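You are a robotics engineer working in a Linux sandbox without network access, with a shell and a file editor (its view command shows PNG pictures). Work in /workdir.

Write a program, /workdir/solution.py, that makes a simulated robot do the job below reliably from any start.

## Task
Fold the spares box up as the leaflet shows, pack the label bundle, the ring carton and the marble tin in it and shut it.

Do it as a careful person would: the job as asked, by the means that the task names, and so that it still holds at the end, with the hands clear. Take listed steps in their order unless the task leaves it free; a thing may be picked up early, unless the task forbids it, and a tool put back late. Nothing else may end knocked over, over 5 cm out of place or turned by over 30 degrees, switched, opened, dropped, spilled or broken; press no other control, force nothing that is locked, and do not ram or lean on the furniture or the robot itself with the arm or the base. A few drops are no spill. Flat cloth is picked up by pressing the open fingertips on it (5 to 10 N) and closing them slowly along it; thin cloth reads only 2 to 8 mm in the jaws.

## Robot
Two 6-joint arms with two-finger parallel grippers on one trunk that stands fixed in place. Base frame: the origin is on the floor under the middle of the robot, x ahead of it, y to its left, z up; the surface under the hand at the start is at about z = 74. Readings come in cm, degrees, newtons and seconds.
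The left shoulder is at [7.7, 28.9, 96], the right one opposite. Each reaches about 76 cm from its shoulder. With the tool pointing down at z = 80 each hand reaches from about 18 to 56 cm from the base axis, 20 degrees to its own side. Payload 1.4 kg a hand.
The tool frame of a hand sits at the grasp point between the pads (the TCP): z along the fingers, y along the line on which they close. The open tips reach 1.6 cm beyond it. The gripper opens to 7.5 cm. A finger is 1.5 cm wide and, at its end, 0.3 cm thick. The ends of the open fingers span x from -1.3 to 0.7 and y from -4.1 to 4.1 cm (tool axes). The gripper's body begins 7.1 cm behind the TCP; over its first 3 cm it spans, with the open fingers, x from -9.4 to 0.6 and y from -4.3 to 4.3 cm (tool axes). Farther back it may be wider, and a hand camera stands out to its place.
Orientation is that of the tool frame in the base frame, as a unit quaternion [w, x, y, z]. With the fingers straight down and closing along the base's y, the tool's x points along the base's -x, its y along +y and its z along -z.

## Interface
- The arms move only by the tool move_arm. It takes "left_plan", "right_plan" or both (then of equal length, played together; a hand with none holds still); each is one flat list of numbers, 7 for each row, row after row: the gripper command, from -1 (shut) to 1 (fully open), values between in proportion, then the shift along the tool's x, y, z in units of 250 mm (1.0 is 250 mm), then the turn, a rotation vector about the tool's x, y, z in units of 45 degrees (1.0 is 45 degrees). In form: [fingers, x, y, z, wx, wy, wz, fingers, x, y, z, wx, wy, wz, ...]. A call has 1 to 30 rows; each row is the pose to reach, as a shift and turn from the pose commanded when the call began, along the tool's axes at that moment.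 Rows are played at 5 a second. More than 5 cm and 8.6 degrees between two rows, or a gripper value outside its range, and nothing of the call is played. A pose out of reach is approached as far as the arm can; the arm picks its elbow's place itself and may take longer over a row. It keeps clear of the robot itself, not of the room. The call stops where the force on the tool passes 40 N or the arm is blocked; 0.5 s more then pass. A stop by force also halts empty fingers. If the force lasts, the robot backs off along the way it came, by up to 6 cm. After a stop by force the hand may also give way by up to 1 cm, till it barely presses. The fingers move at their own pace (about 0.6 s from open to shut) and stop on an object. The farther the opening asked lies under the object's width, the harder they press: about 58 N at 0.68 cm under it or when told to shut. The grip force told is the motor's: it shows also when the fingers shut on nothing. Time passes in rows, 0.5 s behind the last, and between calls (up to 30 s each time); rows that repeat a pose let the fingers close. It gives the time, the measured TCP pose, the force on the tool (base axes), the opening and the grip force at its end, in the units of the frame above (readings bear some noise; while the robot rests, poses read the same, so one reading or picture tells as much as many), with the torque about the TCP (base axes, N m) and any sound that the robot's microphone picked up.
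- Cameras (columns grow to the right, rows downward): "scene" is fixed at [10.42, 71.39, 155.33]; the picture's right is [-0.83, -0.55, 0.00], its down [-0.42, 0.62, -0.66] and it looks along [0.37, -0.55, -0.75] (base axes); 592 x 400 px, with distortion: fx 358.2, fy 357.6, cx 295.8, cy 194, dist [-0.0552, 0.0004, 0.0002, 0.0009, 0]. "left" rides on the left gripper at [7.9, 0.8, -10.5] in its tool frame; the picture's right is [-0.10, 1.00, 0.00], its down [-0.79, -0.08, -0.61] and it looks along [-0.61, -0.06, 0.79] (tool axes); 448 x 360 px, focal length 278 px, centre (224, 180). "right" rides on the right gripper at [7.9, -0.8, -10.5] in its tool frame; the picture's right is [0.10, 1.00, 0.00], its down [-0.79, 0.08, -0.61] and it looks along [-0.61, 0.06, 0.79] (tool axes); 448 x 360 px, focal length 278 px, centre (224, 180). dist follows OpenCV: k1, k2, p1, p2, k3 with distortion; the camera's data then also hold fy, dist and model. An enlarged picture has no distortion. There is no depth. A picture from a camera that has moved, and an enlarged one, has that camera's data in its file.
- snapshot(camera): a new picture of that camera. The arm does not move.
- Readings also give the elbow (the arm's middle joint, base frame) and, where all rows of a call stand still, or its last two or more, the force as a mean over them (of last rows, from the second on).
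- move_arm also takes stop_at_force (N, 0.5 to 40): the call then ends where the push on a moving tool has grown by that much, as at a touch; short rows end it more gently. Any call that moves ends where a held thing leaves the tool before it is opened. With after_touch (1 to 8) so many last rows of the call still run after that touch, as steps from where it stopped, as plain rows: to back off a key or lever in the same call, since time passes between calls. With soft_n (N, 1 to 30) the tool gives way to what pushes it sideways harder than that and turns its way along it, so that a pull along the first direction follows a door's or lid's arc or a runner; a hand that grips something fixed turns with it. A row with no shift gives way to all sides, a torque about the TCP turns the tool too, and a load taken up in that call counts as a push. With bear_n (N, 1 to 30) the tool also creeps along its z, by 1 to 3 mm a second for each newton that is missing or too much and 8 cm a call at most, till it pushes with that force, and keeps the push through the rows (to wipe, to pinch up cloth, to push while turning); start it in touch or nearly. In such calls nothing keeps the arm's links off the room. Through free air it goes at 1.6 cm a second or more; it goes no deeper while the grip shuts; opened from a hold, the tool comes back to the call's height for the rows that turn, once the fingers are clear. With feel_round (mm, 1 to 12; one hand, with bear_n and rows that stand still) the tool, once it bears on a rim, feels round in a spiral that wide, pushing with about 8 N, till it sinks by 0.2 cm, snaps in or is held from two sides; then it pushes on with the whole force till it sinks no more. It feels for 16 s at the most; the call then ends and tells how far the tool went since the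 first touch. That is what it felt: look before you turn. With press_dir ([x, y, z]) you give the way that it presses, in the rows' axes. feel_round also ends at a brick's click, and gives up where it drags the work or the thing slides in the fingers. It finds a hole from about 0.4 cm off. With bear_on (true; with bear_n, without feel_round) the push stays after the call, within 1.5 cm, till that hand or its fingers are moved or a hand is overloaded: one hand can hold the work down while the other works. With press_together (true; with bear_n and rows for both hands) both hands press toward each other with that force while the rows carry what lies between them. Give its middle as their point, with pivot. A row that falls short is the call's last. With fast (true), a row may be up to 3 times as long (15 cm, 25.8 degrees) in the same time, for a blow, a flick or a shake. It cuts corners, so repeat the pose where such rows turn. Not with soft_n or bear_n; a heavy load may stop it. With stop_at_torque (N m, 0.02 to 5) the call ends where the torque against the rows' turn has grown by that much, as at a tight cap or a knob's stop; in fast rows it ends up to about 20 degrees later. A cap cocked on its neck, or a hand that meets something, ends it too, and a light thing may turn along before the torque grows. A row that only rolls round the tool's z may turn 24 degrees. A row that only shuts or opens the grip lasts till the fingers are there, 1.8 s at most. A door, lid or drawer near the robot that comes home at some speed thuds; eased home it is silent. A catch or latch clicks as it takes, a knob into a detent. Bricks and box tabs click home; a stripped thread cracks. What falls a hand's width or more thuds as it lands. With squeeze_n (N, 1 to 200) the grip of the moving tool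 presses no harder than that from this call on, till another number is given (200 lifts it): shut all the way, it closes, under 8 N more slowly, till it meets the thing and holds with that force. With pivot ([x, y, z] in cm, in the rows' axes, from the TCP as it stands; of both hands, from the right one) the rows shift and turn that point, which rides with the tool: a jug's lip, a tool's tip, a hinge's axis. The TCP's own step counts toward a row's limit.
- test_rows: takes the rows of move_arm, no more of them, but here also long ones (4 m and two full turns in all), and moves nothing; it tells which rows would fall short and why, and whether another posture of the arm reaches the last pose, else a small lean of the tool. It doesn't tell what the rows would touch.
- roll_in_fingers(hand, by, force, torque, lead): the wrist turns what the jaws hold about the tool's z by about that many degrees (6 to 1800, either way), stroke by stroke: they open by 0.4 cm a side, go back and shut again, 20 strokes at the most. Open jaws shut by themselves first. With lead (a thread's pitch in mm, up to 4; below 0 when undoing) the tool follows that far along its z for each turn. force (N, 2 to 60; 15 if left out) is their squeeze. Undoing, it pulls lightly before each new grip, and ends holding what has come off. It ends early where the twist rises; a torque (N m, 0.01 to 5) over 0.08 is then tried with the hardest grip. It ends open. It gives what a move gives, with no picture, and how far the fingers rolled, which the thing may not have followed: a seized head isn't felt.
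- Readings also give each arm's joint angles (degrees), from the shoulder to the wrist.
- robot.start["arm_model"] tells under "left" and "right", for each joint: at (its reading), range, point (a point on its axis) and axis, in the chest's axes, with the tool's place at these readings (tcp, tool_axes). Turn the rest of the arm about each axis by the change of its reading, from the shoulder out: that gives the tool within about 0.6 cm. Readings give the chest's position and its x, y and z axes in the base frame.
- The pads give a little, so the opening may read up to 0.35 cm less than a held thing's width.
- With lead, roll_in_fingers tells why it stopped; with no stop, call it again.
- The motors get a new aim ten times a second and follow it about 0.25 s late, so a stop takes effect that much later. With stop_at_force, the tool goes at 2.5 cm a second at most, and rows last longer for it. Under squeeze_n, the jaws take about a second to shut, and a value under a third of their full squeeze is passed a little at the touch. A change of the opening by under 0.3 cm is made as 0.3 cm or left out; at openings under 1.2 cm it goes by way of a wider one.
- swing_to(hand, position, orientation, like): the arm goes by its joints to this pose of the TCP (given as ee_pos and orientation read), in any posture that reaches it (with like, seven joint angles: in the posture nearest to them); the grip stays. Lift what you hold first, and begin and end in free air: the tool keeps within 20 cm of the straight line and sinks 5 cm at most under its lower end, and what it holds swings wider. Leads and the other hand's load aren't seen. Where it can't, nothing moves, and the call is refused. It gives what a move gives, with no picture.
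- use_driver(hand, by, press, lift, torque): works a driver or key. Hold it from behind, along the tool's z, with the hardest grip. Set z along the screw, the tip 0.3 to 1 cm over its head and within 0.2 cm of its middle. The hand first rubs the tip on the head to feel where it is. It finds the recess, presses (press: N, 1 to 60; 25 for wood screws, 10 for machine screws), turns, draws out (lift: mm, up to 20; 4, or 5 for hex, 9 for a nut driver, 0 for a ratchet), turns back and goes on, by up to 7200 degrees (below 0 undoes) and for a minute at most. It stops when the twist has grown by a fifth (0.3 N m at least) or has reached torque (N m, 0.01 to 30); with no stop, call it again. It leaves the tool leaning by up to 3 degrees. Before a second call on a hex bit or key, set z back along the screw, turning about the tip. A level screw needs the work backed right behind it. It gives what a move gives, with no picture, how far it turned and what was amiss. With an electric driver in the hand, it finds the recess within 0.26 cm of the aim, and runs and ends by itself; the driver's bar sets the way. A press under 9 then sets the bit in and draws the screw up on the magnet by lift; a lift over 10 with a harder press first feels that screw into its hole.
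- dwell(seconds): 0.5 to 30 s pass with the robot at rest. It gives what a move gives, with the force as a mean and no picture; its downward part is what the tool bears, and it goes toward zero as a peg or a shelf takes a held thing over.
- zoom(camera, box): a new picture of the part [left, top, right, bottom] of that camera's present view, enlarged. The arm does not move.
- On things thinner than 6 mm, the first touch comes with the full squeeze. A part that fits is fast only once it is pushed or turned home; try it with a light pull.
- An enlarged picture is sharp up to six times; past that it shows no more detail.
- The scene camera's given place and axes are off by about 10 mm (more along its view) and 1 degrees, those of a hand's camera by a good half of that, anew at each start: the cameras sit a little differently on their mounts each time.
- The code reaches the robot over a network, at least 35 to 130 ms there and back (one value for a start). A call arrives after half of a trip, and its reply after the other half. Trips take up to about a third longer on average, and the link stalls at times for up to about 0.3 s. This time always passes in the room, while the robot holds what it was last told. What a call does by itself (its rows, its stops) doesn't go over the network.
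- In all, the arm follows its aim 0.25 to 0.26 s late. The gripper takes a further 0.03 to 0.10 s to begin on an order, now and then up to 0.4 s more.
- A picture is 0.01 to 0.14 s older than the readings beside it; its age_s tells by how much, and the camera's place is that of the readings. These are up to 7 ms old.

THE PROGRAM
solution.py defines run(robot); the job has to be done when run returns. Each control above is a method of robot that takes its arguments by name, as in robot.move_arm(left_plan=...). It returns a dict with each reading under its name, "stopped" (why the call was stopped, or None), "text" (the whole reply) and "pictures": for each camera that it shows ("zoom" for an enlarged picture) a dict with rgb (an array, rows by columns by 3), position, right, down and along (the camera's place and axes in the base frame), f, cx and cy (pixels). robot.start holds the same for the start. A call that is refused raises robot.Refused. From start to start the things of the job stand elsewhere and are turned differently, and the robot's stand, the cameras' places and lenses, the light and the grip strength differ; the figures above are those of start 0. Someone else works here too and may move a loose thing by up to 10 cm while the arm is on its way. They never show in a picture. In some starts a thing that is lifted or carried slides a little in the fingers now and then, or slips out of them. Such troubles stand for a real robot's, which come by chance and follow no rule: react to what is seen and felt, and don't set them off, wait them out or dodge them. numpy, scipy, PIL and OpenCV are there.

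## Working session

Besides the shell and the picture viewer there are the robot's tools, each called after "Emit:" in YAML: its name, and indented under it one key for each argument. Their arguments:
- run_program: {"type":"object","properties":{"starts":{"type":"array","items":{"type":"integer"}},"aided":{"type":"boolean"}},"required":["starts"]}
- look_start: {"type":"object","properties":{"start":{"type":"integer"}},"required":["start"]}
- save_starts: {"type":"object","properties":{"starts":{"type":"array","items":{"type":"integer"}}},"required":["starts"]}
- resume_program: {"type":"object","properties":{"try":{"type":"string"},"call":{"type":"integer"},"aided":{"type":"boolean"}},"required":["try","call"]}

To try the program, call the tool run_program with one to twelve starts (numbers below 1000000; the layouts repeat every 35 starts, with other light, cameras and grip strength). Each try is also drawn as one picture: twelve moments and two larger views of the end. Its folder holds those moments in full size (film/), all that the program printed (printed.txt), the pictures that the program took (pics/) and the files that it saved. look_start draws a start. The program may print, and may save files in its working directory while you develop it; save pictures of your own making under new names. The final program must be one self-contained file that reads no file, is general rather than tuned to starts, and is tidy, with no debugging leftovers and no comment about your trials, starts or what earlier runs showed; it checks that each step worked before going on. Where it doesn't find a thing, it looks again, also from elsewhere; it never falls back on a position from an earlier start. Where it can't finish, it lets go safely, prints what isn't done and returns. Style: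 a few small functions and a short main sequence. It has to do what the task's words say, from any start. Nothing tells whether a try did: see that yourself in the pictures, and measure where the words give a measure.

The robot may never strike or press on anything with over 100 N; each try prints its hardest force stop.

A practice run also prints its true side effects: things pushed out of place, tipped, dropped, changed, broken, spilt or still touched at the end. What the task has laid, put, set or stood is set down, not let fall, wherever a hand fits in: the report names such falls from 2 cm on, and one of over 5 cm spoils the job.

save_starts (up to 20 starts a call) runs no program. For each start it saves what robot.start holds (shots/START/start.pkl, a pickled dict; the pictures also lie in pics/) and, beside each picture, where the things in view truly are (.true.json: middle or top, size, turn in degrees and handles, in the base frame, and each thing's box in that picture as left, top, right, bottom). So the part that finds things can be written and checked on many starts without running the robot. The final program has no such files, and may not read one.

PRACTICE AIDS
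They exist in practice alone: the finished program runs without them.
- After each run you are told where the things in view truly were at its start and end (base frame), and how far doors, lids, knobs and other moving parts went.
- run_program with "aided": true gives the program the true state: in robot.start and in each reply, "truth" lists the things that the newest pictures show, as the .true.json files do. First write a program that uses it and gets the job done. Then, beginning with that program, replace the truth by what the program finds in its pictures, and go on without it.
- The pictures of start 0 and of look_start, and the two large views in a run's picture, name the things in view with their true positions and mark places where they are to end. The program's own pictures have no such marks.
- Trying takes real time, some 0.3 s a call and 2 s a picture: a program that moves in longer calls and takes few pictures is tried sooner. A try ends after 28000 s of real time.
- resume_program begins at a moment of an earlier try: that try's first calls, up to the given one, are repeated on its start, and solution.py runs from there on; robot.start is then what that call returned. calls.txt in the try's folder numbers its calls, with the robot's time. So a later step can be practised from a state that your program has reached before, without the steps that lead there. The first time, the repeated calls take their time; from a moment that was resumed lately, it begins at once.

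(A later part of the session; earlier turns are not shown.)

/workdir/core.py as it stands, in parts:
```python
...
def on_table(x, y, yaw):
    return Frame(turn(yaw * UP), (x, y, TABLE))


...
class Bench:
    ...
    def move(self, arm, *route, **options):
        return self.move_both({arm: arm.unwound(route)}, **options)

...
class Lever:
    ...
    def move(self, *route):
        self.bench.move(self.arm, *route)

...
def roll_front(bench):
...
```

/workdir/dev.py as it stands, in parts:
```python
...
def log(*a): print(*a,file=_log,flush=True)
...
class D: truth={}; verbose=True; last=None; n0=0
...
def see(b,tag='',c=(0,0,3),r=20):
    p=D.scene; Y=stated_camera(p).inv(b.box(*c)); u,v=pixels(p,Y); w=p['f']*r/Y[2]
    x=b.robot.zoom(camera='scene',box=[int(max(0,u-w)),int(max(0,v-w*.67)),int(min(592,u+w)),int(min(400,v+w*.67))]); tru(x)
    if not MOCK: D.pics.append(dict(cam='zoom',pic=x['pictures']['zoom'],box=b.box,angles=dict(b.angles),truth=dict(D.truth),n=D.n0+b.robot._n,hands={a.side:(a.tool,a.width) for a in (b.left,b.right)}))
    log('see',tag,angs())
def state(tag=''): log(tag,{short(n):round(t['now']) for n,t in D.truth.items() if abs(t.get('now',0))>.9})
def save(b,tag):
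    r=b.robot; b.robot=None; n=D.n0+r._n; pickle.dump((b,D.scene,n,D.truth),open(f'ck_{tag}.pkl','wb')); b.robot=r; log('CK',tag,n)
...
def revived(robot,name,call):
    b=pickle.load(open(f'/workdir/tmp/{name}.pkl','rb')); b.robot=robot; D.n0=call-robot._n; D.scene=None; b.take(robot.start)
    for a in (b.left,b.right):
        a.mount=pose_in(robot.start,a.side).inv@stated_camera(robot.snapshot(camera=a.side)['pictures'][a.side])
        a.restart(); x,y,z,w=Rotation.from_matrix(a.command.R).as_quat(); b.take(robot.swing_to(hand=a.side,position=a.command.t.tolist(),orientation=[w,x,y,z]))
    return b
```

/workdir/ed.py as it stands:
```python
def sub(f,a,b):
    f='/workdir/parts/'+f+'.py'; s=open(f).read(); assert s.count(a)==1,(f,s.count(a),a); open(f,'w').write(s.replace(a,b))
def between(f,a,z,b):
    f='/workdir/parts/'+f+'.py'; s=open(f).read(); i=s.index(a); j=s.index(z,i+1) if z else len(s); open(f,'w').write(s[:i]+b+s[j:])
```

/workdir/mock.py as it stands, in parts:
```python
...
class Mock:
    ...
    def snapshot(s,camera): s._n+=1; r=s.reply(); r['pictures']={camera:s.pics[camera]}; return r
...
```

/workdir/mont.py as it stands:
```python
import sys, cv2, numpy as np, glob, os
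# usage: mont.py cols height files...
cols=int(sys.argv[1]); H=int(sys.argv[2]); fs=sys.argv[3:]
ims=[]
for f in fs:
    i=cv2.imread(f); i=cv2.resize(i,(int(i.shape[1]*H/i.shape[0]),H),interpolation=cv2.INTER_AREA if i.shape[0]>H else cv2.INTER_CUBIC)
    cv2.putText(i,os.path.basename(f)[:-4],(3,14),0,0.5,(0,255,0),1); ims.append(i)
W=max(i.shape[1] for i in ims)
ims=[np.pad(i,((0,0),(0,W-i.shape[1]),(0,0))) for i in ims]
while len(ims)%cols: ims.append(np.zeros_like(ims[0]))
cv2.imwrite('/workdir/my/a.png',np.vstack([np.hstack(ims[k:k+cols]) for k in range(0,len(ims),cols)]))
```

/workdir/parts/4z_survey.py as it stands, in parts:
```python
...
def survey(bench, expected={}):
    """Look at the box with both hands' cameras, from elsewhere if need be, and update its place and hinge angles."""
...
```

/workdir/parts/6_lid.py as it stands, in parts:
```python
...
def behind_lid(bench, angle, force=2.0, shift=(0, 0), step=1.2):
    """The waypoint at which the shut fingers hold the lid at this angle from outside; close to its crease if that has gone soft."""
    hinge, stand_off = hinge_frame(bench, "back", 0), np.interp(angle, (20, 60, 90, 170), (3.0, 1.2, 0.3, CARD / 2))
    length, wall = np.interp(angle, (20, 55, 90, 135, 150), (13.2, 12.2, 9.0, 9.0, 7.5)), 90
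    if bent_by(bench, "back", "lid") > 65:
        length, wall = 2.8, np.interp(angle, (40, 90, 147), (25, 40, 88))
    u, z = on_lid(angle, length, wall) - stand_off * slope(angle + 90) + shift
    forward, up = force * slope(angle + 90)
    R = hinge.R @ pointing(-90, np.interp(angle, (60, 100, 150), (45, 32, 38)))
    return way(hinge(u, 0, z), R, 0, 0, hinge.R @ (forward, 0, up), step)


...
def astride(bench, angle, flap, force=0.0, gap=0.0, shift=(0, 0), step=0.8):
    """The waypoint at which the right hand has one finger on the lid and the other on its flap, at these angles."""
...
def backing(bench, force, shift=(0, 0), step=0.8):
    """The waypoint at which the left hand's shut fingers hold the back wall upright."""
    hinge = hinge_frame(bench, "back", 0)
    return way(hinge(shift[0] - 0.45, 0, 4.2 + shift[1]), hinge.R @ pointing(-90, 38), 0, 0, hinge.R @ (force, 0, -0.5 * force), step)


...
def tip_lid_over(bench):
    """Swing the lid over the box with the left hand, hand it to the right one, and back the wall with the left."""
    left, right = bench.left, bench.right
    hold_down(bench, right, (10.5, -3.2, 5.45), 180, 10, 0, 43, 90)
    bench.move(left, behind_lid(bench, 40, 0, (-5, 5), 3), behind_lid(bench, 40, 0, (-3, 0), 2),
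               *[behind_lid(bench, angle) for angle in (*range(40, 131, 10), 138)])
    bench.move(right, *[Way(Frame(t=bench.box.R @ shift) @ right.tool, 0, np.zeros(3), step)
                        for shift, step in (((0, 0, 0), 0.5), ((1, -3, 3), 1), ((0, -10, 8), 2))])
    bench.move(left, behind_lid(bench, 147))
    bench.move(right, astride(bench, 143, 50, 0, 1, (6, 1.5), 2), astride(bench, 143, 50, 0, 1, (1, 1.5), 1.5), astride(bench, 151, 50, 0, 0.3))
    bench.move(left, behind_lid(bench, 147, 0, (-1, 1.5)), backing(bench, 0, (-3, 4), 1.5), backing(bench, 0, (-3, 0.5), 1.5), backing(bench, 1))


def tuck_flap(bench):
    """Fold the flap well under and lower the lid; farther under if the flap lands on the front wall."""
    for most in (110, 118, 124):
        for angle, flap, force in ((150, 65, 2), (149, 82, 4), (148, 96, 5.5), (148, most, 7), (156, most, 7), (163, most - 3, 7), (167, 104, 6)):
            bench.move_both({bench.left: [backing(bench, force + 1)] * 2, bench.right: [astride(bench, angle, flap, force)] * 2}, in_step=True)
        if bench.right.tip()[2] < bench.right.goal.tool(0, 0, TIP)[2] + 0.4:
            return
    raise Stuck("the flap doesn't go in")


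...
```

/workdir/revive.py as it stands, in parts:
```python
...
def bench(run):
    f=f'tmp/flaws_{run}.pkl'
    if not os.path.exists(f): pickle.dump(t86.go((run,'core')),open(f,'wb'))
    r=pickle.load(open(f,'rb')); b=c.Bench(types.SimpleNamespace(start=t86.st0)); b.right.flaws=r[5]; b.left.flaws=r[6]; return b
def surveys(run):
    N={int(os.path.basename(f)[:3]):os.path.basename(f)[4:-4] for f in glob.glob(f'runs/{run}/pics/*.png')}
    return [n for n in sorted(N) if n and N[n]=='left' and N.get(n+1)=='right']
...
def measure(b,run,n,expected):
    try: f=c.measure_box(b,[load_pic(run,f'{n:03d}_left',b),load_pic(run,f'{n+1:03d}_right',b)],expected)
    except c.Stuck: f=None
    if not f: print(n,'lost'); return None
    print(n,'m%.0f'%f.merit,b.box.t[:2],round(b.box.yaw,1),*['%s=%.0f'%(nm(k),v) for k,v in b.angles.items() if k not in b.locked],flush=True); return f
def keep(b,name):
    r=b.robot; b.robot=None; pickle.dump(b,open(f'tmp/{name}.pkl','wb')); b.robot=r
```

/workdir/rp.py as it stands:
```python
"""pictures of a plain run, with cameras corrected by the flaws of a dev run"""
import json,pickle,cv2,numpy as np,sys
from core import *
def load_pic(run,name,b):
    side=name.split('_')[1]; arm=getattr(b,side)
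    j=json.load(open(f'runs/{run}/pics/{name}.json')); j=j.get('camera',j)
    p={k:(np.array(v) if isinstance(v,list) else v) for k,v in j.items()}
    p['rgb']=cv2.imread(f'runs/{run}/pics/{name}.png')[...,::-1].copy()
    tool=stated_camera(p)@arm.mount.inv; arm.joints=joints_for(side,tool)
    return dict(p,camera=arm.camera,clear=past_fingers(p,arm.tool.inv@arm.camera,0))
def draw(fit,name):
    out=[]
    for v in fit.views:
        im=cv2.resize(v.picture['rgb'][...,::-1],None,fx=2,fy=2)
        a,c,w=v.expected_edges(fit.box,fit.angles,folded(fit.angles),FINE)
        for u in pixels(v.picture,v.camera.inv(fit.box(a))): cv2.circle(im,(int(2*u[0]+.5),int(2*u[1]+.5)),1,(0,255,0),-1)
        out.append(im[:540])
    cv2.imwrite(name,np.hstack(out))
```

```bash
cd /workdir && cat dev.py revive.py t95.py; cat runs/146_start58/printed.txt | head -40; ls runs | tail -30
```

```text
import sys,pickle,numpy as np,cv2,traceback,time
import core; from core import *
np.set_printoptions(precision=2,suppress=True,linewidth=200)
_log=open('log.txt','w')
def log(*a): print(*a,file=_log,flush=True)
def fm(v): return ','.join('%.1f'%x for x in v)
class D: truth={}; verbose=True; last=None; n0=0
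def short(n): return ''.join(w[0] for w in n.split())+('d' if n=='lid' else '')
def tru(r):
    T={t['name'].replace('spares box ',''):t for t in r.get('truth',[])}
    if T: D.now=T; D.truth.update(T)
def angs():
    x=D.now.get('spares box'); s=f"[{fm(x['centre'][:2])} {x['yaw']:g}{' T%g'%x['tilt'] if x['tilt'] else ''}] " if x else ''
    ch=[]
    for n,t in D.now.items():
        if 'now' in t and abs(t['now']-D.shown.get(n,0))>0.9: ch.append(short(n)+'=%.0f'%t['now']); D.shown[n]=t['now']
    if s==D.shown.get(0): s=''
    elif s: D.shown[0]=s
    return s+' '.join(ch)
D.shown={}; D.now={}
_take=Bench.take; _mb=Bench.move_both; _pic=Bench.picture; _wait=Bench.wait
def ideal(a):
    j=joints_for(a.side,a.goal.tool); return j-bent(j,a.flaws)
def take(b,r):
    tru(r); D.last=r; _take(b,r)
    for l in r['text'].split('\n'):
        if any(w in l.lower() for w in ('click','thud','sound','crack','heard')): log('SOUND',l[:150])
    if MOCK:
        for a in (b.left,b.right): a.joints=ideal(a)
    return r
def caller():
    f=sys._getframe(2)
    while f.f_code.co_name in ('move','work'): f=f.f_back
    return f.f_code.co_name[:9]
def mb(b,routes,**k):
    try: told=_mb(b,routes,**k)
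    except Stuck as e: log('STUCK',str(e)[:200],[l[-110:] for l in D.last['text'].split('\n') if 'short' in l]); why(b,routes); raise
    if D.verbose and b.box is not None and caller() not in ('survey','park'):
        log(D.n0+b.robot._n,caller(),*[f"{a.side[0]} {fm(b.box.inv(a.tip()))} e{fm(b.box.R.T@(a.tip()-a.goal.tool(0,0,TIP)))} F{','.join('%.0f'%v for v in b.box.R.T@a.force)} w{a.width:.1f}" for a in routes],angs())
    return told
D.rows={}; _plan=Arm.plan
def plan(a,rows): D.rows[a.side]=rows; return _plan(a,rows)
Arm.plan=plan
def why(b,routes):
    import re,coll; m=re.search(r'\(row (\d+): the arm would meet',D.last['text'])
    if not m: return
    P={a.side:(D.rows[a.side][int(m.group(1))-1] if a in routes else D.rows[a.side][-1])[0] for a in (b.left,b.right)}
    log('model gap',coll.dist(*[coll.parts(h,P[h].t,P[h].R,7.5) for h in P]),*[h[0]+' '+fm(P[h].t)+' j'+fm(joints_for(h,P[h])) for h in P])
def pic(b,c):
    r=b.robot.snapshot(camera=c); tru(r); p=r['pictures'][c]
    D.pics.append(dict(cam=c,pic=p,camera=getattr(b,c).camera if c!='scene' else None,box=b.box,angles=dict(b.angles),truth=dict(D.now),n=D.n0+b.robot._n,hands={a.side:(a.tool,a.width) for a in (b.left,b.right)}))
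    x=angs()
    if x and D.verbose: log('  pic',x)
    return p
def wait(b,s):
    r=_wait(b,s)
    if D.verbose: log('wait',angs())
    return r
D.pics=[]
Bench.take=take; Bench.move_both=mb; Bench.picture=pic; Bench.wait=wait
def see(b,tag='',c=(0,0,3),r=20):
    p=D.scene; Y=stated_camera(p).inv(b.box(*c)); u,v=pixels(p,Y); w=p['f']*r/Y[2]
    x=b.robot.zoom(camera='scene',box=[int(max(0,u-w)),int(max(0,v-w*.67)),int(min(592,u+w)),int(min(400,v+w*.67))]); tru(x)
    if not MOCK: D.pics.append(dict(cam='zoom',pic=x['pictures']['zoom'],box=b.box,angles=dict(b.angles),truth=dict(D.truth),n=D.n0+b.robot._n,hands={a.side:(a.tool,a.width) for a in (b.left,b.right)}))
    log('see',tag,angs())
def state(tag=''): log(tag,{short(n):round(t['now']) for n,t in D.truth.items() if abs(t.get('now',0))>.9})
def save(b,tag):
    r=b.robot; b.robot=None; n=D.n0+r._n; pickle.dump((b,D.scene,n,D.truth),open(f'ck_{tag}.pkl','wb')); b.robot=r; log('CK',tag,n)
def load(robot,path,call=None):
    b,D.scene,n,D.truth=pickle.load(open('/workdir/'+path,'rb')); b.robot=robot; b.stopped=None; b.clicks=getattr(b,"clicks",0); b.edge=getattr(b,"edge",0); b.locked=getattr(b,"locked",()); D.n0=(call or n)-robot._n; b.take(robot.start); return b
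def fresh(robot):
    D.scene=robot.start['pictures']['scene']; tru(robot.start); D.n0=-robot._n; return Bench(robot)
def truebox(b):
    t=D.truth['spares box']; return on_table(*t['centre'][:2],t['yaw'])
def guard(f):
    def run(robot):
        try: f(robot)
        except Exception: log(*[f'{f.name}:{f.lineno}' for f in traceback.extract_tb(sys.exc_info()[2])][1:],repr(sys.exc_info()[1])[:200])
        pickle.dump(D.pics,open('pics.pkl','wb'))
    return run
def mockup(b):
    import os
    b.box=on_table(float(os.environ.get('XC',37.5)),float(os.environ.get('YC',15)),0); park(b,b.left,b.right)
    if not os.environ.get('FF'): core.STIFFNESS[:]=1e9
MOCK=sys.argv[0].endswith('mock.py')

NAMES={'front wall':'front','wall top':'top','inner wall':'inner','back wall':'back','lid':'lid'}
def tname(n):
    w=n.split(); sg=-1 if 'left' in w else 1
    if 'side' in w: return ('side',sg)
    if 'ear' in w: return ('ear',sg,-1 if 'front' in w else 1)
    if 'wing' in w: return ('wing',sg)
    if 'flap' in w: return 'flap'
    return NAMES.get(n)
def tangles(T=None): return {tname(n):t['now'] for n,t in (T or D.truth).items() if 'now' in t and tname(n)}
def cheat(b,tag=''):
    if MOCK: return
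    see(b,tag)
    if not hasattr(b,'off'): b.off=b.box@truebox(b).inv; log('off',fm(b.box.t-truebox(b).t),b.box.yaw-truebox(b).yaw)
    b.box=b.off@truebox(b); b.angles=tangles()

def measure_cheat(b,pics):
    if MOCK: return
    for p in D.pics[-len(pics):]: p['survey']=True
    v=D.verbose; D.verbose=False; x=b.robot.zoom(camera='scene',box=[0,0,592,400]) if False else None
    if not hasattr(b,'off'): b.off=b.box@truebox(b).inv; log('off',fm(b.box.t-truebox(b).t),b.box.yaw-truebox(b).yaw)
    b.box=b.off@truebox(b); b.angles=tangles(); D.now=dict(D.truth); D.verbose=v
    for p,q in zip(D.pics[-len(pics):],pics): p['true']=(b.box,dict(b.angles)); p['pic']=q
    D.shown=dict(D.seen); log(D.n0+b.robot._n,'survey',angs()); D.seen=dict(D.shown)
D.seen={}

def auto(robot,pattern):
    import glob
    def gap(p):
        b=pickle.load(open(p,'rb'))[0]
        return sum(np.abs(a.joints-joints_for(a.side,pose_in(robot.start,a.side))).sum() for a in (b.left,b.right))
    ps=sorted(glob.glob('/workdir/runs/'+pattern)); p=min(ps,key=gap); log('loaded',p[14:],'%.2f'%gap(p))
    b=load(robot,p[9:]); D.now=dict(D.truth); angs(); D.seen=dict(D.shown); return b

_ft=core.find_thing
def ft(p,t,tol):
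    f=_ft(p,t,tol); x=D.now.get(t.name)
    if f or D.verbose: log('  find',t.name[:5],fm([*f.t[:2],f.yaw]) if f else None,'true',fm([*x['centre'],x['yaw'],x['tilt']]) if x else None); return f
core.find_thing=ft
_fp=core.plan_drags
def fp(b,places,needed,mis):
    f=_fp(b,places,needed,mis); log('  plan',[t.name[:5] for t in mis],*[t.name[:5]+' '+fm(places[t].t[:2])+'->'+fm((places[t].t+v)[:2]) for t,v in f]); return f
core.plan_drags=fp
_room=core.room_on_table
def room(b,p):
    r=_room(b,p); np.save('room_%03d.npy'%(D.n0+b.robot._n),np.float16(r)); return r
core.room_on_table=room

_measure=core.measure_box
def nm(k): return k if isinstance(k,str) else k[0][0]+''.join('-+'[v>0] for v in k[1:])
def measure_log(b,pics,expected):
    if MOCK: return True
    prior=(b.box,dict(b.angles)); f=_measure(b,pics,expected)
    if not f: log('survey LOST'); return f
    for p,q in zip(D.pics[-len(pics):],pics): p['pic']=q; p['fit']=(b.box,dict(b.angles)); p['expected']=expected; p['locked']=b.locked
    if 'spares box' not in D.truth:
        log(D.n0+b.robot._n,'survey m%.0f'%f.merit,fm([*b.box.t[:2],b.box.yaw]),*['%s=%.0f'%(nm(k),v) for k,v in b.angles.items() if k in expected or abs(v-prior[1].get(k,0))>6]); return f
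    if not hasattr(b,'off'): b.off=b.box@truebox(b).inv; log('off',fm(b.box.t-truebox(b).t),b.box.yaw-truebox(b).yaw)
    tb=b.off@truebox(b); ta=tangles(); t=D.truth['spares box']
    for p in D.pics[-len(pics):]: p['true']=(tb,ta)
    e=np.r_[tb.inv(b.box.t)[:2],b.box.yaw-tb.yaw]
    log(D.n0+b.robot._n,'survey m%.0f'%f.merit,fm([*b.box.t[:2],b.box.yaw]),*(['ERR',fm(e)] if max(abs(e)/(.6,.6,1.8))>1 else []),*(['T%g'%t['tilt']] if t['tilt'] else []),
        *['%s=%.0f(%+.0f)'%(nm(k),v,b.angles.get(k,0)-v) for k,v in ta.items() if (k in expected and not(k[0]=='ear' and v<0)) or abs(b.angles.get(k,0)-v)>8 or abs(v-D.prev.get(k,0))>15]); D.prev=ta
    return f
D.prev={}
core.measure_box=measure_log
_tried=core.tried
def tried_log(b,step,*a):
    ok=_tried(b,step,*a)
    if not ok: log('NOTE broken off')
    return ok
core.tried=tried_log
def steps(b,first='set_up',last='shut_box'):
    names=[f.__name__ for f in STEPS.values()]
    for n in names[names.index(first):names.index(last)+1]:
        D.verbose=n!='set_up'; getattr(core,n)(b); save(b,n)

def revived(robot,name,call):
    b=pickle.load(open(f'/workdir/tmp/{name}.pkl','rb')); b.robot=robot; D.n0=call-robot._n; D.scene=None; b.take(robot.start)
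    for a in (b.left,b.right):
        a.mount=pose_in(robot.start,a.side).inv@stated_camera(robot.snapshot(camera=a.side)['pictures'][a.side])
        a.restart(); x,y,z,w=Rotation.from_matrix(a.command.R).as_quat(); b.take(robot.swing_to(hand=a.side,position=a.command.t.tolist(),orientation=[w,x,y,z]))
    return b
"""the bench of a plain run, rebuilt from its pictures"""
import sys,os,glob; sys.path.insert(0,'tmp')
import t86,core as c,types,pickle,numpy as np,cv2
from rp import load_pic,draw
np.set_printoptions(precision=1,suppress=True,linewidth=200)
TRAY={('side',-1):90,('side',1):90,('ear',-1,-1):90,('ear',1,-1):90,'front':90,'top':88,'inner':92}
def bench(run):
    f=f'tmp/flaws_{run}.pkl'
    if not os.path.exists(f): pickle.dump(t86.go((run,'core')),open(f,'wb'))
    r=pickle.load(open(f,'rb')); b=c.Bench(types.SimpleNamespace(start=t86.st0)); b.right.flaws=r[5]; b.left.flaws=r[6]; return b
def surveys(run):
    N={int(os.path.basename(f)[:3]):os.path.basename(f)[4:-4] for f in glob.glob(f'runs/{run}/pics/*.png')}
    return [n for n in sorted(N) if n and N[n]=='left' and N.get(n+1)=='right']
def nm(k): return k if isinstance(k,str) else k[0][0]+''.join('-+'[v>0] for v in k[1:])
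def measure(b,run,n,expected):
    try: f=c.measure_box(b,[load_pic(run,f'{n:03d}_left',b),load_pic(run,f'{n+1:03d}_right',b)],expected)
    except c.Stuck: f=None
    if not f: print(n,'lost'); return None
    print(n,'m%.0f'%f.merit,b.box.t[:2],round(b.box.yaw,1),*['%s=%.0f'%(nm(k),v) for k,v in b.angles.items() if k not in b.locked],flush=True); return f
def keep(b,name):
    r=b.robot; b.robot=None; pickle.dump(b,open(f'tmp/{name}.pkl','wb')); b.robot=r
from revive import *
run='146_start50'; b=bench(run); S=surveys(run); print(S,b.left.flaws,b.right.flaws)
b.box=c.on_table(38,4.5,0); b.angles={**TRAY,('ear',-1,1):91,('ear',1,1):91,('wing',-1):97,('wing',1):98,'flap':55,'back':33,'lid':0}; b.locked=list(TRAY); b.clicks=2; b.edge=24
for n in S[-8:-5]: f=measure(b,run,n,{})
keep(b,'b50'); draw(f,'my/b.png')
f=measure(b,run,S[-5],{"back": 88, "lid": 93,"flap": 86, ("wing", -1): 95, ("wing", 1): 95}); draw(f,'my/a.png')
cv2.imwrite('my/a.png',np.vstack([cv2.imread('my/b.png'),cv2.imread('my/a.png')]))
A step was broken off: couldn't roll the inner wall in till its tabs click
A step was broken off: couldn't roll the inner wall in till its tabs click
Not done: roll the front wall over, fold the lid up, pack the three things, shut the box.
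139_start33
139_start48
140_start33
141_start35
141_start36
141_start38
141_start40
141_start41
141_start42
141_start43
141_start44
141_start46
141_start49
143_start44
143_start46
143_start49
144_start49
145_start49
146_start50
146_start51
146_start54
146_start55
146_start56
146_start57
146_start58
146_start59
146_start60
146_start61
147_start50
148_start50
```

```bash
cd /workdir && cat > e1.py <<'EOF'
from ed import *
sub('6_lid','''        length, wall = 2.8, np.interp(angle, (40, 90, 147), (25, 40, 88))''','''        length, wall = np.interp(angle, (138, 152), (2.8, 6)), np.interp(angle, (40, 90, 140), (25, 40, 88))''')
between('6_lid','''    bench.move(left, behind_lid(bench, 147))''','''def tuck_flap''','''    bench.move(left, behind_lid(bench, 146), behind_lid(bench, 152))
    bench.move(right, astride(bench, 150, 50, 0, 1, (6, 1.5), 2), astride(bench, 150, 50, 0, 1, (1, 1.5), 1.5), astride(bench, 156, 50, 0, 0.3))
    bench.move(left, behind_lid(bench, 152, 0, (-1, 1.5)), backing(bench, 0, (-3, 4), 1.5), backing(bench, 0, (-3, 0.5), 1.5), backing(bench, 1))


''')
sub('6_lid','((150, 65, 2), (149, 82, 4), (148, 96, 5.5), (148, most, 7), (156, most, 7)','((154, 65, 2), (152, 82, 4), (150, 96, 5.5), (150, most, 7), (156, most, 7)')
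EOF
cat ed.py; python3 e1.py && sh build.sh && sed -n 100,128p parts/6_lid.py && cat solution.py && cat t96.py
```

```text
def sub(f,a,b):
    f='/workdir/parts/'+f+'.py'; s=open(f).read(); assert s.count(a)==1,(f,s.count(a),a); open(f,'w').write(s.replace(a,b))
def between(f,a,z,b):
    f='/workdir/parts/'+f+'.py'; s=open(f).read(); i=s.index(a); j=s.index(z,i+1) if z else len(s); open(f,'w').write(s[:i]+b+s[j:])
    hinge, (u, z) = hinge_frame(bench, "back", 0), on_lid(angle, 12.3) + (0, CARD / 2)
    return way(hinge(u, 0, z), hinge.R @ turn((0, 5, 0)) @ pointing(-90, 20, 90), 5.5, 1, -force * UP, step)


def tip_lid_over(bench):
    """Swing the lid over the box with the left hand, hand it to the right one, and back the wall with the left."""
    left, right = bench.left, bench.right
    hold_down(bench, right, (10.5, -3.2, 5.45), 180, 10, 0, 43, 90)
    bench.move(left, behind_lid(bench, 40, 0, (-5, 5), 3), behind_lid(bench, 40, 0, (-3, 0), 2),
               *[behind_lid(bench, angle) for angle in (*range(40, 131, 10), 138)])
    bench.move(right, *[Way(Frame(t=bench.box.R @ shift) @ right.tool, 0, np.zeros(3), step)
                        for shift, step in (((0, 0, 0), 0.5), ((1, -3, 3), 1), ((0, -10, 8), 2))])
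    bench.move(left, behind_lid(bench, 146), behind_lid(bench, 152))
    bench.move(right, astride(bench, 150, 50, 0, 1, (6, 1.5), 2), astride(bench, 150, 50, 0, 1, (1, 1.5), 1.5), astride(bench, 156, 50, 0, 0.3))
    bench.move(left, behind_lid(bench, 152, 0, (-1, 1.5)), backing(bench, 0, (-3, 4), 1.5), backing(bench, 0, (-3, 0.5), 1.5), backing(bench, 1))


def tuck_flap(bench):
    """Fold the flap well under and lower the lid; farther under if the flap lands on the front wall."""
    for most in (110, 118, 124):
        for angle, flap, force in ((154, 65, 2), (152, 82, 4), (150, 96, 5.5), (150, most, 7), (156, most, 7), (163, most - 3, 7), (167, 104, 6)):
            bench.move_both({bench.left: [backing(bench, force + 1)] * 2, bench.right: [astride(bench, angle, flap, force)] * 2}, in_step=True)
        if bench.right.tip()[2] < bench.right.goal.tool(0, 0, TIP)[2] + 0.4:
            return
    raise Stuck("the flap doesn't go in")


def shut_lid(bench):
    left, right = bench.left, bench.right
import sys; sys.path.insert(0,'/workdir')
from dev import *
@guard
def run(robot):
    b=revived(robot,'b50',440); shut_box(b); park(b,b.left,b.right); state()
import sys; sys.path.insert(0,'tmp')
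from cards import *
import core
src=open('tmp/parts_146/6_lid.py').read(); ns=dict(vars(core)); exec(src,ns)
A={**TRAY,('wing',-1):97,('wing',1):97,'flap':55,'back':33,'lid':0}
for f in (ns['shut_lid'],core.shut_lid):
    o=trace(f,(38,4,0),A,2,False); print(' '.join(f"{a[0]:.1f}{a[1][:1]}{a[2][:1]}/{h[0]:.1f}/{x[0]:.1f}" for n,a,h,l,x in o[:14]))
```

```bash
cd /workdir && cat > t97.py <<'EOF'
from revive import *
run='146_start58'; b=bench(run); S=surveys(run); print(S,b.left.flaws,b.right.flaws)
EOF
python3 t97.py; sed -n '300,385p' runs/146_start58/calls.txt | cut -c1-150
```

```text
[206, 228, 236, 259, 272, 284, 295, 306, 317, 339, 364, 382, 400, 408, 426, 444, 462, 481, 488, 506, 524, 542, 560, 567, 585] [-0.1  0.2  0.7  0.3  1.  -0.1 -0.6  0.3  0.4 -0.2 -0.4  0.3  0.7 -0.4 -0.  -0.7] [ 0.3 -0.2  0.9  1.3 -1.4  1.5 -0.6  0.  -0.3  0.3  0.2 -0.3  0.7 -0.1 -0.1 -0.6]
300 658.1 s move_arm
301 661.0 s move_arm
302 662.8 s move_arm
303 665.2 s move_arm
304 667.8 s move_arm
305 669.0 s move_arm
306 670.7 s move_arm
307 672.4 s move_arm
308 674.0 s move_arm
309 676.1 s move_arm
310 678.1 s move_arm
311 679.9 s move_arm
312 682.1 s move_arm
313 685.4 s move_arm
314 689.8 s move_arm
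315 694.5 s move_arm
316 694.6 s snapshot
317 694.7 s snapshot
318 710.2 s move_arm
319 714.4 s move_arm
320 717.5 s move_arm
321 719.3 s move_arm
322 721.1 s move_arm
323 724.7 s move_arm
324 730.8 s move_arm
325 732.0 s move_arm
326 734.0 s move_arm
327 736.0 s move_arm
328 737.9 s move_arm
329 740.1 s move_arm
330 743.3 s move_arm
331 745.6 s move_arm
332 748.6 s move_arm
333 748.7 s snapshot
334 748.8 s snapshot
335 762.5 s move_arm
336 766.9 s move_arm
337 770.0 s move_arm
338 771.8 s move_arm
339 773.6 s move_arm
340 777.2 s move_arm
341 783.3 s move_arm
342 784.7 s move_arm
343 786.7 s move_arm
344 788.7 s move_arm
345 790.6 s move_arm
346 792.8 s move_arm
347 796.0 s move_arm
348 798.4 s move_arm
349 801.4 s move_arm
350 801.5 s snapshot
351 801.6 s snapshot
352 818.2 s move_arm
353 820.9 s move_arm
354 822.8 s move_arm
355 825.5 s move_arm
356 828.5 s move_arm
357 828.6 s snapshot
358 828.7 s snapshot
359 833.7 s move_arm
360 838.0 s move_arm
361 841.0 s move_arm
362 842.9 s move_arm
363 844.7 s move_arm
364 848.5 s move_arm
365 854.4 s move_arm
366 855.6 s move_arm
367 857.6 s move_arm
368 859.6 s move_arm
369 861.4 s move_arm
370 863.7 s move_arm
371 866.9 s move_arm
372 868.9 s move_arm
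373 872.0 s move_arm
374 872.1 s snapshot
375 872.2 s snapshot
376 886.7 s move_arm
377 890.9 s move_arm
378 894.0 s move_arm
379 895.8 s move_arm
380 897.6 s move_arm
381 901.3 s move_arm
382 907.3 s move_arm
383 908.5 s move_arm
384 910.6 s move_arm
385 912.6 s move_arm
```

Emit:
resume_program:
  try: "146_start50"
  call: 440
  aided: true

```text
start 50: the program ran to its end; ended at 1136 s after 30 calls; force stops 0; side effects: none; picture: runs/149_start50/film.png
truly, at the start (base frame, cm): spares box middle [40.2, 4.7, 74.1], turned 16.0 degrees; label bundle middle [63.3, -19.5, 74.9], turned -1.0 degrees; spares box inside top [40.2, 4.9, 74.3], turned 16.0 degrees; ring carton middle [43.7, -21.8, 75.0], turned 45.0 degrees; marble tin middle [28.4, -21.4, 75.0], turned -86.0 degrees; spares box left side middle [27.9, 1.2, 74.1], turned to 0.0 degrees (shut 90.0, open 0.0); spares box left back ear middle [25.0, 11.3, 74.1], turned to 0.0 degrees (shut 90.0, open 0.0); spares box back wall middle [37.3, 14.9, 74.1], turned to -0.0 degrees (shut 90.0, open 0.0); spares box left front ear middle [30.8, -8.9, 74.1], turned to -0.0 degrees (shut 90.0, open 0.0); spares box left lid wing middle [23.2, 21.7, 74.1], turned to 0.0 degrees (shut 90.0, open 0.0); spares box front wall middle [43.1, -5.4, 74.1], turned to -0.0 degrees (shut 90.0, open 0.0); spares box lid middle [34.5, 24.6, 74.1], turned to -0.0 degrees (shut 90.0, open 0.0); spares box wall top middle [43.9, -8.3, 74.1], turned to -0.0 degrees (shut 90.0, open 0.0); spares box inner wall middle [44.7, -11.1, 74.1], turned to -0.0 degrees (shut 90.0, open 0.0); spares box right side middle [52.5, 8.3, 74.1], turned to 0.0 degrees (shut 90.0, open 0.0); spares box right back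 ear middle [49.6, 18.4, 74.1], turned to 0.0 degrees (shut 90.0, open 0.0)
truly, at the end (base frame, cm): big gear middle [34.4, -41.5, 77.0], turned -90.0 degrees; spindle gear middle [43.9, -33.5, 77.5], turned -90.0 degrees; idler gear middle [45.4, -42.5, 75.4], turned -90.0 degrees; filling nozzle middle [38.4, 58.0, 76.5], turned -90.0 degrees; spindle gear middle [52.4, -33.5, 77.5], turned -90.0 degrees; filling nozzle middle [45.9, 58.0, 76.5], turned -90.0 degrees; spares box back wall middle [38.7, 11.7, 76.8], turned to 87.8 degrees (shut 90.0, open 0.0); spares box wall top middle [37.8, -3.9, 79.5], turned to 89.6 degrees (shut 90.0, open 0.0); crank middle [59.4, -43.4, 77.8], turned -90.0 degrees; filling nozzle middle [53.4, 58.0, 76.5], turned -90.0 degrees; spares box front wall middle [37.7, -4.2, 76.8], turned to 89.5 degrees (shut 90.0, open 0.0); spares box inner wall middle [37.8, -3.5, 76.8], turned to 89.6 degrees (shut 90.0, open 0.0); crank rest middle [59.4, -43.5, 75.4], turned -90.0 degrees; gear guard middle [35.4, -66.0, 75.2], turned -90.0 degrees; spares box left lid wing middle [28.9, 4.7, 77.1], turned to 98.4 degrees (shut 90.0, open 0.0); spares box lid middle [38.3, 4.4, 79.1], turned to 94.7 degrees (shut 90.0, open 0.0)
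truly, parts that move: spares box left side turns from 90 (shut) to 0 (open) degrees: 0 at the start, 0 to 89.7 on the way, 89.7 at the end; spares box left back ear turns from 90 (shut) to 0 (open) degrees: 0 at the start, 0 to 91.8 on the way, 89.5 at the end; spares box back wall turns from 90 (shut) to 0 (open) degrees: -0 at the start, -0 to 90.5 on the way, 87.8 at the end; spares box left front ear turns from 90 (shut) to 0 (open) degrees: -0 at the start, -0 to 89.6 on the way, 89.6 at the end; spares box left lid wing turns from 90 (shut) to 0 (open) degrees: 0 at the start, 0 to 98.7 on the way, 98.4 at the end; spares box front wall turns from 90 (shut) to 0 (open) degrees: -0 at the start, -0 to 89.5 on the way, 89.5 at the end; spares box lid turns from 90 (shut) to 0 (open) degrees: -0 at the start, -0.3 to 94.8 on the way, 94.7 at the end; spares box wall top turns from 90 (shut) to 0 (open) degrees: -0 at the start, -0 to 89.6 on the way, 89.6 at the end
```

```bash
cd /workdir && R=runs/146_start58/pics; python3 mont.py 4 330 $R/317_left.png $R/318_right.png $R/339_left.png $R/340_right.png $R/364_left.png $R/365_right.png $R/382_left.png $R/383_right.png $R/400_left.png $R/401_right.png $R/585_left.png $R/586_right.png; grep -n "snapshot" runs/146_start58/calls.txt | sed -n '1,200p' | awk -F: '{print $2}' | awk '{printf "%s ",$1}'
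```

```text
2 5 7 9 11 13 15 17 19 22 24 26 28 30 32 34 36 41 43 45 47 49 51 53 58 60 62 64 66 68 70 75 77 79 81 83 85 87 92 94 96 98 100 102 104 109 111 114 120 126 132 134 136 138 140 142 144 146 148 151 153 155 157 159 161 163 165 168 170 173 174 193 194 200 201 221 222 232 233 243 244 253 254 263 264 273 274 293 294 316 317 333 334 350 351 357 358 374 375 391 392 408 409 426 427 433 434 450 451 467 468 484 485 501 502 508 509 525 526 
```

View /workdir/my/a.png

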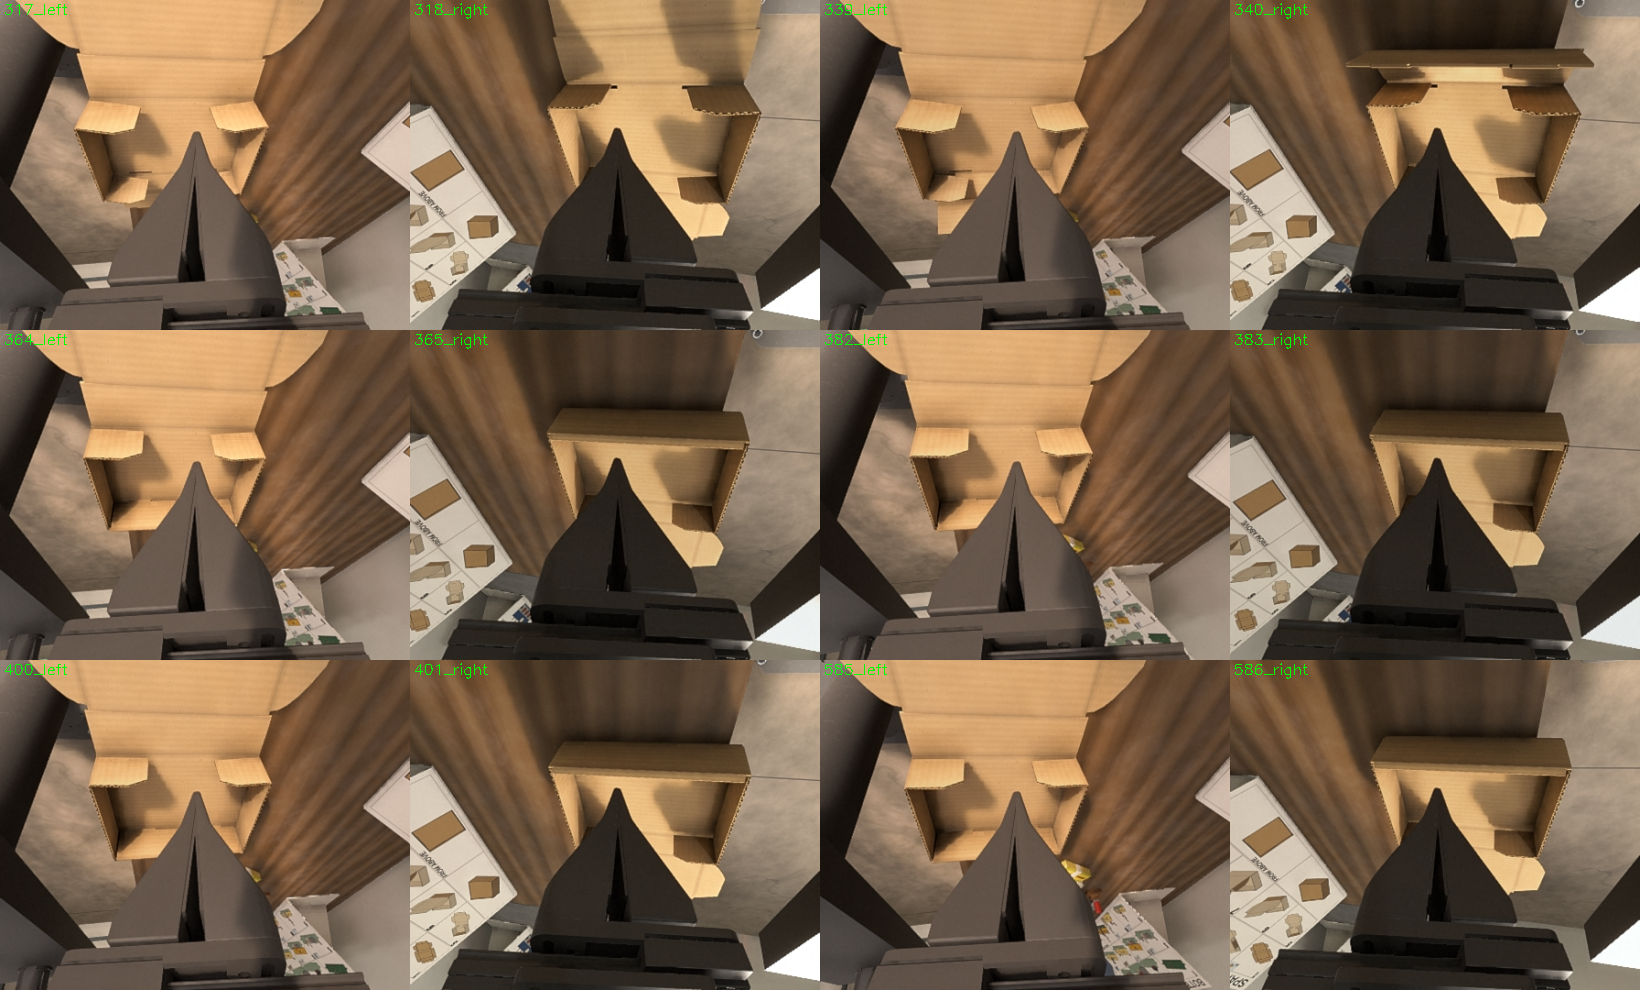

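```bash
cd /workdir && cat runs/149_start50/log.txt | cut -c1-200; grep -n "" runs/146_start58/calls.txt | sed -n '292,318p' | cut -c1-100 | awk '{printf "%s %s | ",$1,$4}'; cat tmp/t86.py | head -40
```

```text
445 come_in r 10.0,-3.6,4.8 e-0.5,-0.4,-0.6 F-0,-2,12 w0.0 [38.1,4.5 -4] rs=89 lf=53 wt=90 iw=90 fw=90 rbe=90 lfe=90 bw=31 rlw=99 llw=99
447 tip_lid_o l -0.3,1.3,11.5 e-0.3,-0.2,0.1 F0,2,2 w0.0 ld=47 bw=90 lbe=92
448 tip_lid_o r 10.2,-13.7,12.5 e0.2,-0.2,-0.3 F4,1,-0 w0.0 
449 tip_lid_o l -0.2,1.2,9.1 e-0.2,-0.2,0.1 F1,0,4 w0.0 [38.1,4.4 -4] ld=62
450 tip_lid_o r -0.4,-6.5,10.1 e-0.4,-0.5,-0.4 F2,4,1 w5.0 [38.1,4.5 -4] ld=69
451 tip_lid_o l -0.2,8.3,4.0 e-0.2,-0.0,-0.2 F0,0,1 w0.0 ld=68
452 tuck_flap l -0.1,8.3,4.0 e-0.1,-0.1,-0.2 F3,3,-1 w0.0 r -0.5,-5.5,9.9 e-0.5,-0.1,-0.6 F2,1,1 w5.0 [38.1,4.4 -4] lf=60
453 tuck_flap l -0.1,8.3,4.0 e-0.1,-0.1,-0.2 F0,3,-1 w0.0 r -0.6,-4.6,9.8 e-0.6,0.0,-0.7 F3,1,1 w5.0 lf=77 ld=66
454 tuck_flap l -0.1,8.3,4.0 e-0.1,-0.1,-0.2 F-1,4,-2 w0.0 r -0.5,-3.9,10.3 e-0.5,0.1,-0.3 F-3,-5,1 w4.7 [38.2,4.3 -3] lf=90 bw=88
455 tuck_flap l -0.1,8.2,3.9 e-0.1,-0.1,-0.3 F-1,6,-2 w0.0 r -0.6,-3.4,10.0 e-0.6,0.1,-0.4 F3,-2,2 w4.4 [38.2,4.2 -3] lf=104 bw=87 ld=67
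456 tuck_flap l -0.1,8.2,4.0 e-0.1,-0.2,-0.2 F-0,3,-2 w0.0 r -0.8,-3.8,8.4 e-0.8,0.2,-0.8 F3,-1,2 w4.2 [38.1,4.2 -4] lf=111 ld=75
457 tuck_flap l -0.1,8.1,4.0 e-0.1,-0.2,-0.2 F-0,4,-2 w0.0 r -0.9,-4.1,7.0 e-0.9,0.2,-0.8 F2,-1,0 w4.5 [38.0,4.1 -4] lf=106 ld=81
458 tuck_flap l -0.1,8.1,4.0 e-0.1,-0.2,-0.2 F1,4,-2 w0.0 r -0.9,-4.4,6.3 e-0.9,0.2,-0.5 F-0,-2,3 w4.5 lf=104 ld=84 ls=89
459 shut_lid l -0.1,7.9,4.3 e-0.1,-0.4,0.1 F1,1,-2 w0.0 r -0.1,-6.8,7.5 e-0.1,0.1,-0.4 F-3,-2,1 w5.4 [38.2,3.7 -3] lf=93 lbe=89
460 shut_lid l -0.1,7.9,4.3 e-0.1,-0.4,0.1 F2,-0,-2 w0.0 r -0.5,-7.6,5.8 e-0.5,-0.5,-1.0 F-0,1,2 w5.4 lf=89 ld=90
461 shut_lid l -0.1,7.9,4.3 e-0.1,-0.4,0.1 F-1,-0,-2 w0.0 r -0.5,-7.6,4.8 e-0.5,-0.5,-1.0 F0,1,6 w5.4 bw=88 lf=85 ld=95
462 shut_lid l -0.1,7.9,4.3 e-0.1,-0.4,0.1 F-0,-0,-2 w0.0 r -0.5,-7.6,4.8 e-0.5,-0.5,-0.3 F1,1,7 w5.4 
463 shut_lid l -0.1,8.0,4.3 e-0.1,-0.4,0.1 F2,-0,-2 w0.0 r -0.5,-7.7,4.7 e-0.5,-0.5,-0.2 F-0,1,10 w5.4 
464 shut_lid l 0.0,10.2,4.2 e0.0,-0.2,-0.0 F-0,-1,-0 w0.0 r -0.6,-7.5,4.8 e-0.6,-0.4,-0.1 F-1,-2,7 w5.4 
465 shut_lid r 0.1,-7.1,6.9 e0.1,-0.1,-0.2 F0,-1,-1 w5.4 
466 let_go l -0.0,12.9,14.0 e0.1,-0.1,-0.0 F4,1,-0 w0.0 r 0.5,-17.3,13.9 e-0.1,-0.2,-0.1 F3,3,-0 w5.4 
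off 0.3,-0.1,0.0 -0.33333333333333304
469 survey m360 38.5,3.6,-3.3 top=90(-2) flap=85(+1) inner=90(+2) front=90(+0) e--=90(+0) s-=90(+0) e-+=90(+2) s+=90(+0) back=88(-3) e++=90(+1) lid=95(-2) w+=98(-3) w-=98(-3)
 {'wt': 90, 'lf': 85, 'iw': 90, 'fw': 90, 'lfe': 90, 'ls': 90, 'lbe': 90, 'rs': 90, 'bw': 88, 'rbe': 90, 'ld': 95, 'rlw': 98, 'llw': 98}
292:292 move_arm | 293:293 snapshot | 294:294 snapshot | 295:295 move_arm | 296:296 move_arm | 297:297 move_arm | 298:298 move_arm | 299:299 move_arm | 300:300 move_arm | 301:301 move_arm | 302:302 move_arm | 303:303 move_arm | 304:304 move_arm | 305:305 move_arm | 306:306 move_arm | 307:307 move_arm | 308:308 move_arm | 309:309 move_arm | 310:310 move_arm | 311:311 move_arm | 312:312 move_arm | 313:313 move_arm | 314:314 move_arm | 315:315 move_arm | 316:316 snapshot | 317:317 snapshot | 318:318 move_arm | cat: tmp/t86.py: No such file or directory
```

```bash
cd /workdir && cat > t97.py <<'EOF'
from revive import *
run='146_start58'; b=bench(run); S=surveys(run)
b.box=c.on_table(37.6,14.6,1); b.angles={('side',-1):85,('side',1):85,('ear',-1,1):90,('ear',1,1):90,('ear',-1,-1):85,('ear',1,-1):85}; b.edge=29
measure(b,run,306,{});measure(b,run,317,{}); f=measure(b,run,339,dict(front=28,top=56)); keep(b,'b58'); draw(f,'my/b.png')
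f=measure(b,run,364,dict(front=90,top=88,inner=92)); keep(b,'b58b'); draw(f,'my/a.png')
for n in (382,400,408,426): measure(b,run,n,dict(front=90,top=88,inner=92))
cv2.imwrite('my/a.png',np.vstack([cv2.imread('my/b.png'),cv2.imread('my/a.png')]))
EOF
python3 t97.py; cat > solution.py <<'EOF'
import sys; sys.path.insert(0,'/workdir')
from dev import *
@guard
def run(robot):
    b=revived(robot,'b58',294); survey(b); D.scene=robot.snapshot(camera='scene')['pictures']['scene']
    roll_front(b); see(b,'rolled',(0,-7,3),12); survey(b,dict(front=90,top=88,inner=92)); state()
    log('clicks',b.clicks); save(b,'rolled')
    if b.clicks<2:
        roll_front(b); see(b,'again',(0,-7,3),12); survey(b,dict(front=90,top=88,inner=92)); state()
EOF
```

```text
306 m738 [37.7 14.8] 1.0 s-=85 s+=75 e-+=93 e++=90 e--=89 e+-=85
317 m887 [37.7 15. ] 1.0 s-=83 s+=84 e-+=92 e++=91 e--=88 e+-=85
339 m1067 [37.9 14.8] 1.0 s-=83 s+=84 e-+=91 e++=93 e--=87 e+-=85 front=26 top=54
364 m827 [38.1 14.8] 1.0 s-=90 s+=87 e-+=90 e++=93 e--=90 e+-=89 front=91 top=85 inner=92
382 m896 [38.3 15.2] 1.0 s-=91 s+=89 e-+=90 e++=93 e--=90 e+-=89 front=90 top=80 inner=97
400 m941 [38.8 15.4] 1.0 s-=91 s+=89 e-+=91 e++=92 e--=90 e+-=89 front=90 top=72 inner=97
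408 m947 [37.5 14.5] 1.0 s-=91 s+=90 e-+=90 e++=92 e--=90 e+-=88 front=90 top=69 inner=97
426 m933 [38.1 14.9] 1.0 s-=91 s+=90 e-+=89 e++=92 e--=90 e+-=88 front=90 top=78 inner=98
```

Emit:
resume_program:
  try: "146_start58"
  call: 294
  aided: true

```text
start 58: the program ran to its end; ended at 722 s after 41 calls; force stops 0; side effects: none; picture: runs/150_start58/film.png
truly, at the start (base frame, cm): spares box middle [51.3, 26.1, 74.1], turned 21.0 degrees; label bundle middle [68.6, -6.9, 74.9], turned 143.0 degrees; spares box inside top [51.3, 26.2, 74.3], turned 21.0 degrees; ring carton middle [53.0, -2.9, 75.0], turned -37.0 degrees; marble tin middle [40.8, -0.5, 75.0], turned 57.0 degrees; gear guard middle [40.4, -51.0, 75.2], turned -90.0 degrees; spares box left side middle [39.3, 21.5, 74.1], turned to 0.0 degrees (shut 90.0, open 0.0); spares box left back ear middle [35.6, 31.4, 74.1], turned to 0.0 degrees (shut 90.0, open 0.0); spares box left front ear middle [43.1, 11.7, 74.1], turned to -0.0 degrees (shut 90.0, open 0.0); spares box left lid wing middle [33.0, 41.5, 74.1], turned to 0.0 degrees (shut 90.0, open 0.0); spares box back wall middle [47.6, 36.0, 74.1], turned to -0.0 degrees (shut 90.0, open 0.0); big gear middle [39.4, -26.5, 77.0], turned -90.0 degrees; idler gear middle [50.4, -27.5, 75.4], turned -90.0 degrees; spares box front wall middle [55.1, 16.2, 74.1], turned to -0.0 degrees (shut 90.0, open 0.0); spares box lid middle [44.1, 45.4, 74.1], turned to 0.0 degrees (shut 90.0, open 0.0); spares box wall top middle [56.1, 13.4, 74.1], turned to -0.0 degrees (shut 90.0, open 0.0)
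truly, at the end (base frame, cm): spares box middle [38.1, 14.7, 74.2], turned 2.0 degrees; label bundle middle [54.9, -10.1, 74.9], turned 142.0 degrees; spares box inside top [38.0, 14.8, 74.3], turned 2.0 degrees; ring carton middle [42.9, -13.2, 75.0], turned -37.0 degrees; marble tin middle [34.4, -16.4, 75.0], turned 56.0 degrees; spares box wall top middle [38.3, 7.1, 79.4], turned to 91.3 degrees (shut 90.0, open 0.0); spares box front wall middle [38.3, 6.8, 76.8], turned to 89.7 degrees (shut 90.0, open 0.0); spares box inner wall middle [38.3, 7.5, 76.8], turned to 88.0 degrees (shut 90.0, open 0.0); spares box left front ear middle [31.1, 6.9, 76.8], turned to 89.6 degrees (shut 90.0, open 0.0); spares box lid middle [37.4, 35.3, 74.2], turned to -0.0 degrees (shut 90.0, open 0.0); spares box right front ear middle [45.5, 7.3, 76.8], turned to 89.6 degrees (shut 90.0, open 0.0); spares box back wall middle [37.7, 25.2, 74.2], turned to 0.0 degrees (shut 90.0, open 0.0); spares box left back ear middle [30.6, 21.9, 76.8], turned to 91.2 degrees (shut 90.0, open 0.0); spares box right back ear middle [45.1, 22.3, 76.8], turned to 94.4 degrees (shut 90.0, open 0.0); spares box left lid wing middle [25.6, 35.2, 74.2], turned to 0.0 degrees (shut 90.0, open 0.0); spares box lid flap middle [37.1, 44.9, 74.2], turned to 0.0 degrees (shut 90.0, open 0.0)
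truly, parts that move: spares box left side turns from 90 (shut) to 0 (open) degrees: 0 at the start, -4.7 to 144 on the way, 89.3 at the end; spares box left back ear turns from 90 (shut) to 0 (open) degrees: 0 at the start, -21 to 164.4 on the way, 91.2 at the end; spares box left front ear turns from 90 (shut) to 0 (open) degrees: -0 at the start, -21 to 156.2 on the way, 89.6 at the end; spares box left lid wing turns from 90 (shut) to 0 (open) degrees: 0 at the start, 0 to 0 on the way, 0 at the end; spares box back wall turns from 90 (shut) to 0 (open) degrees: -0 at the start, -0.1 to -0 on the way, 0 at the end; spares box front wall turns from 90 (shut) to 0 (open) degrees: -0 at the start, -0.1 to 91.8 on the way, 89.7 at the end; spares box lid turns from 90 (shut) to 0 (open) degrees: 0 at the start, 0 to 0.1 on the way, -0 at the end; spares box wall top turns from 90 (shut) to 0 (open) degrees: -0 at the start, -0 to 101.1 on the way, 91.3 at the end
```

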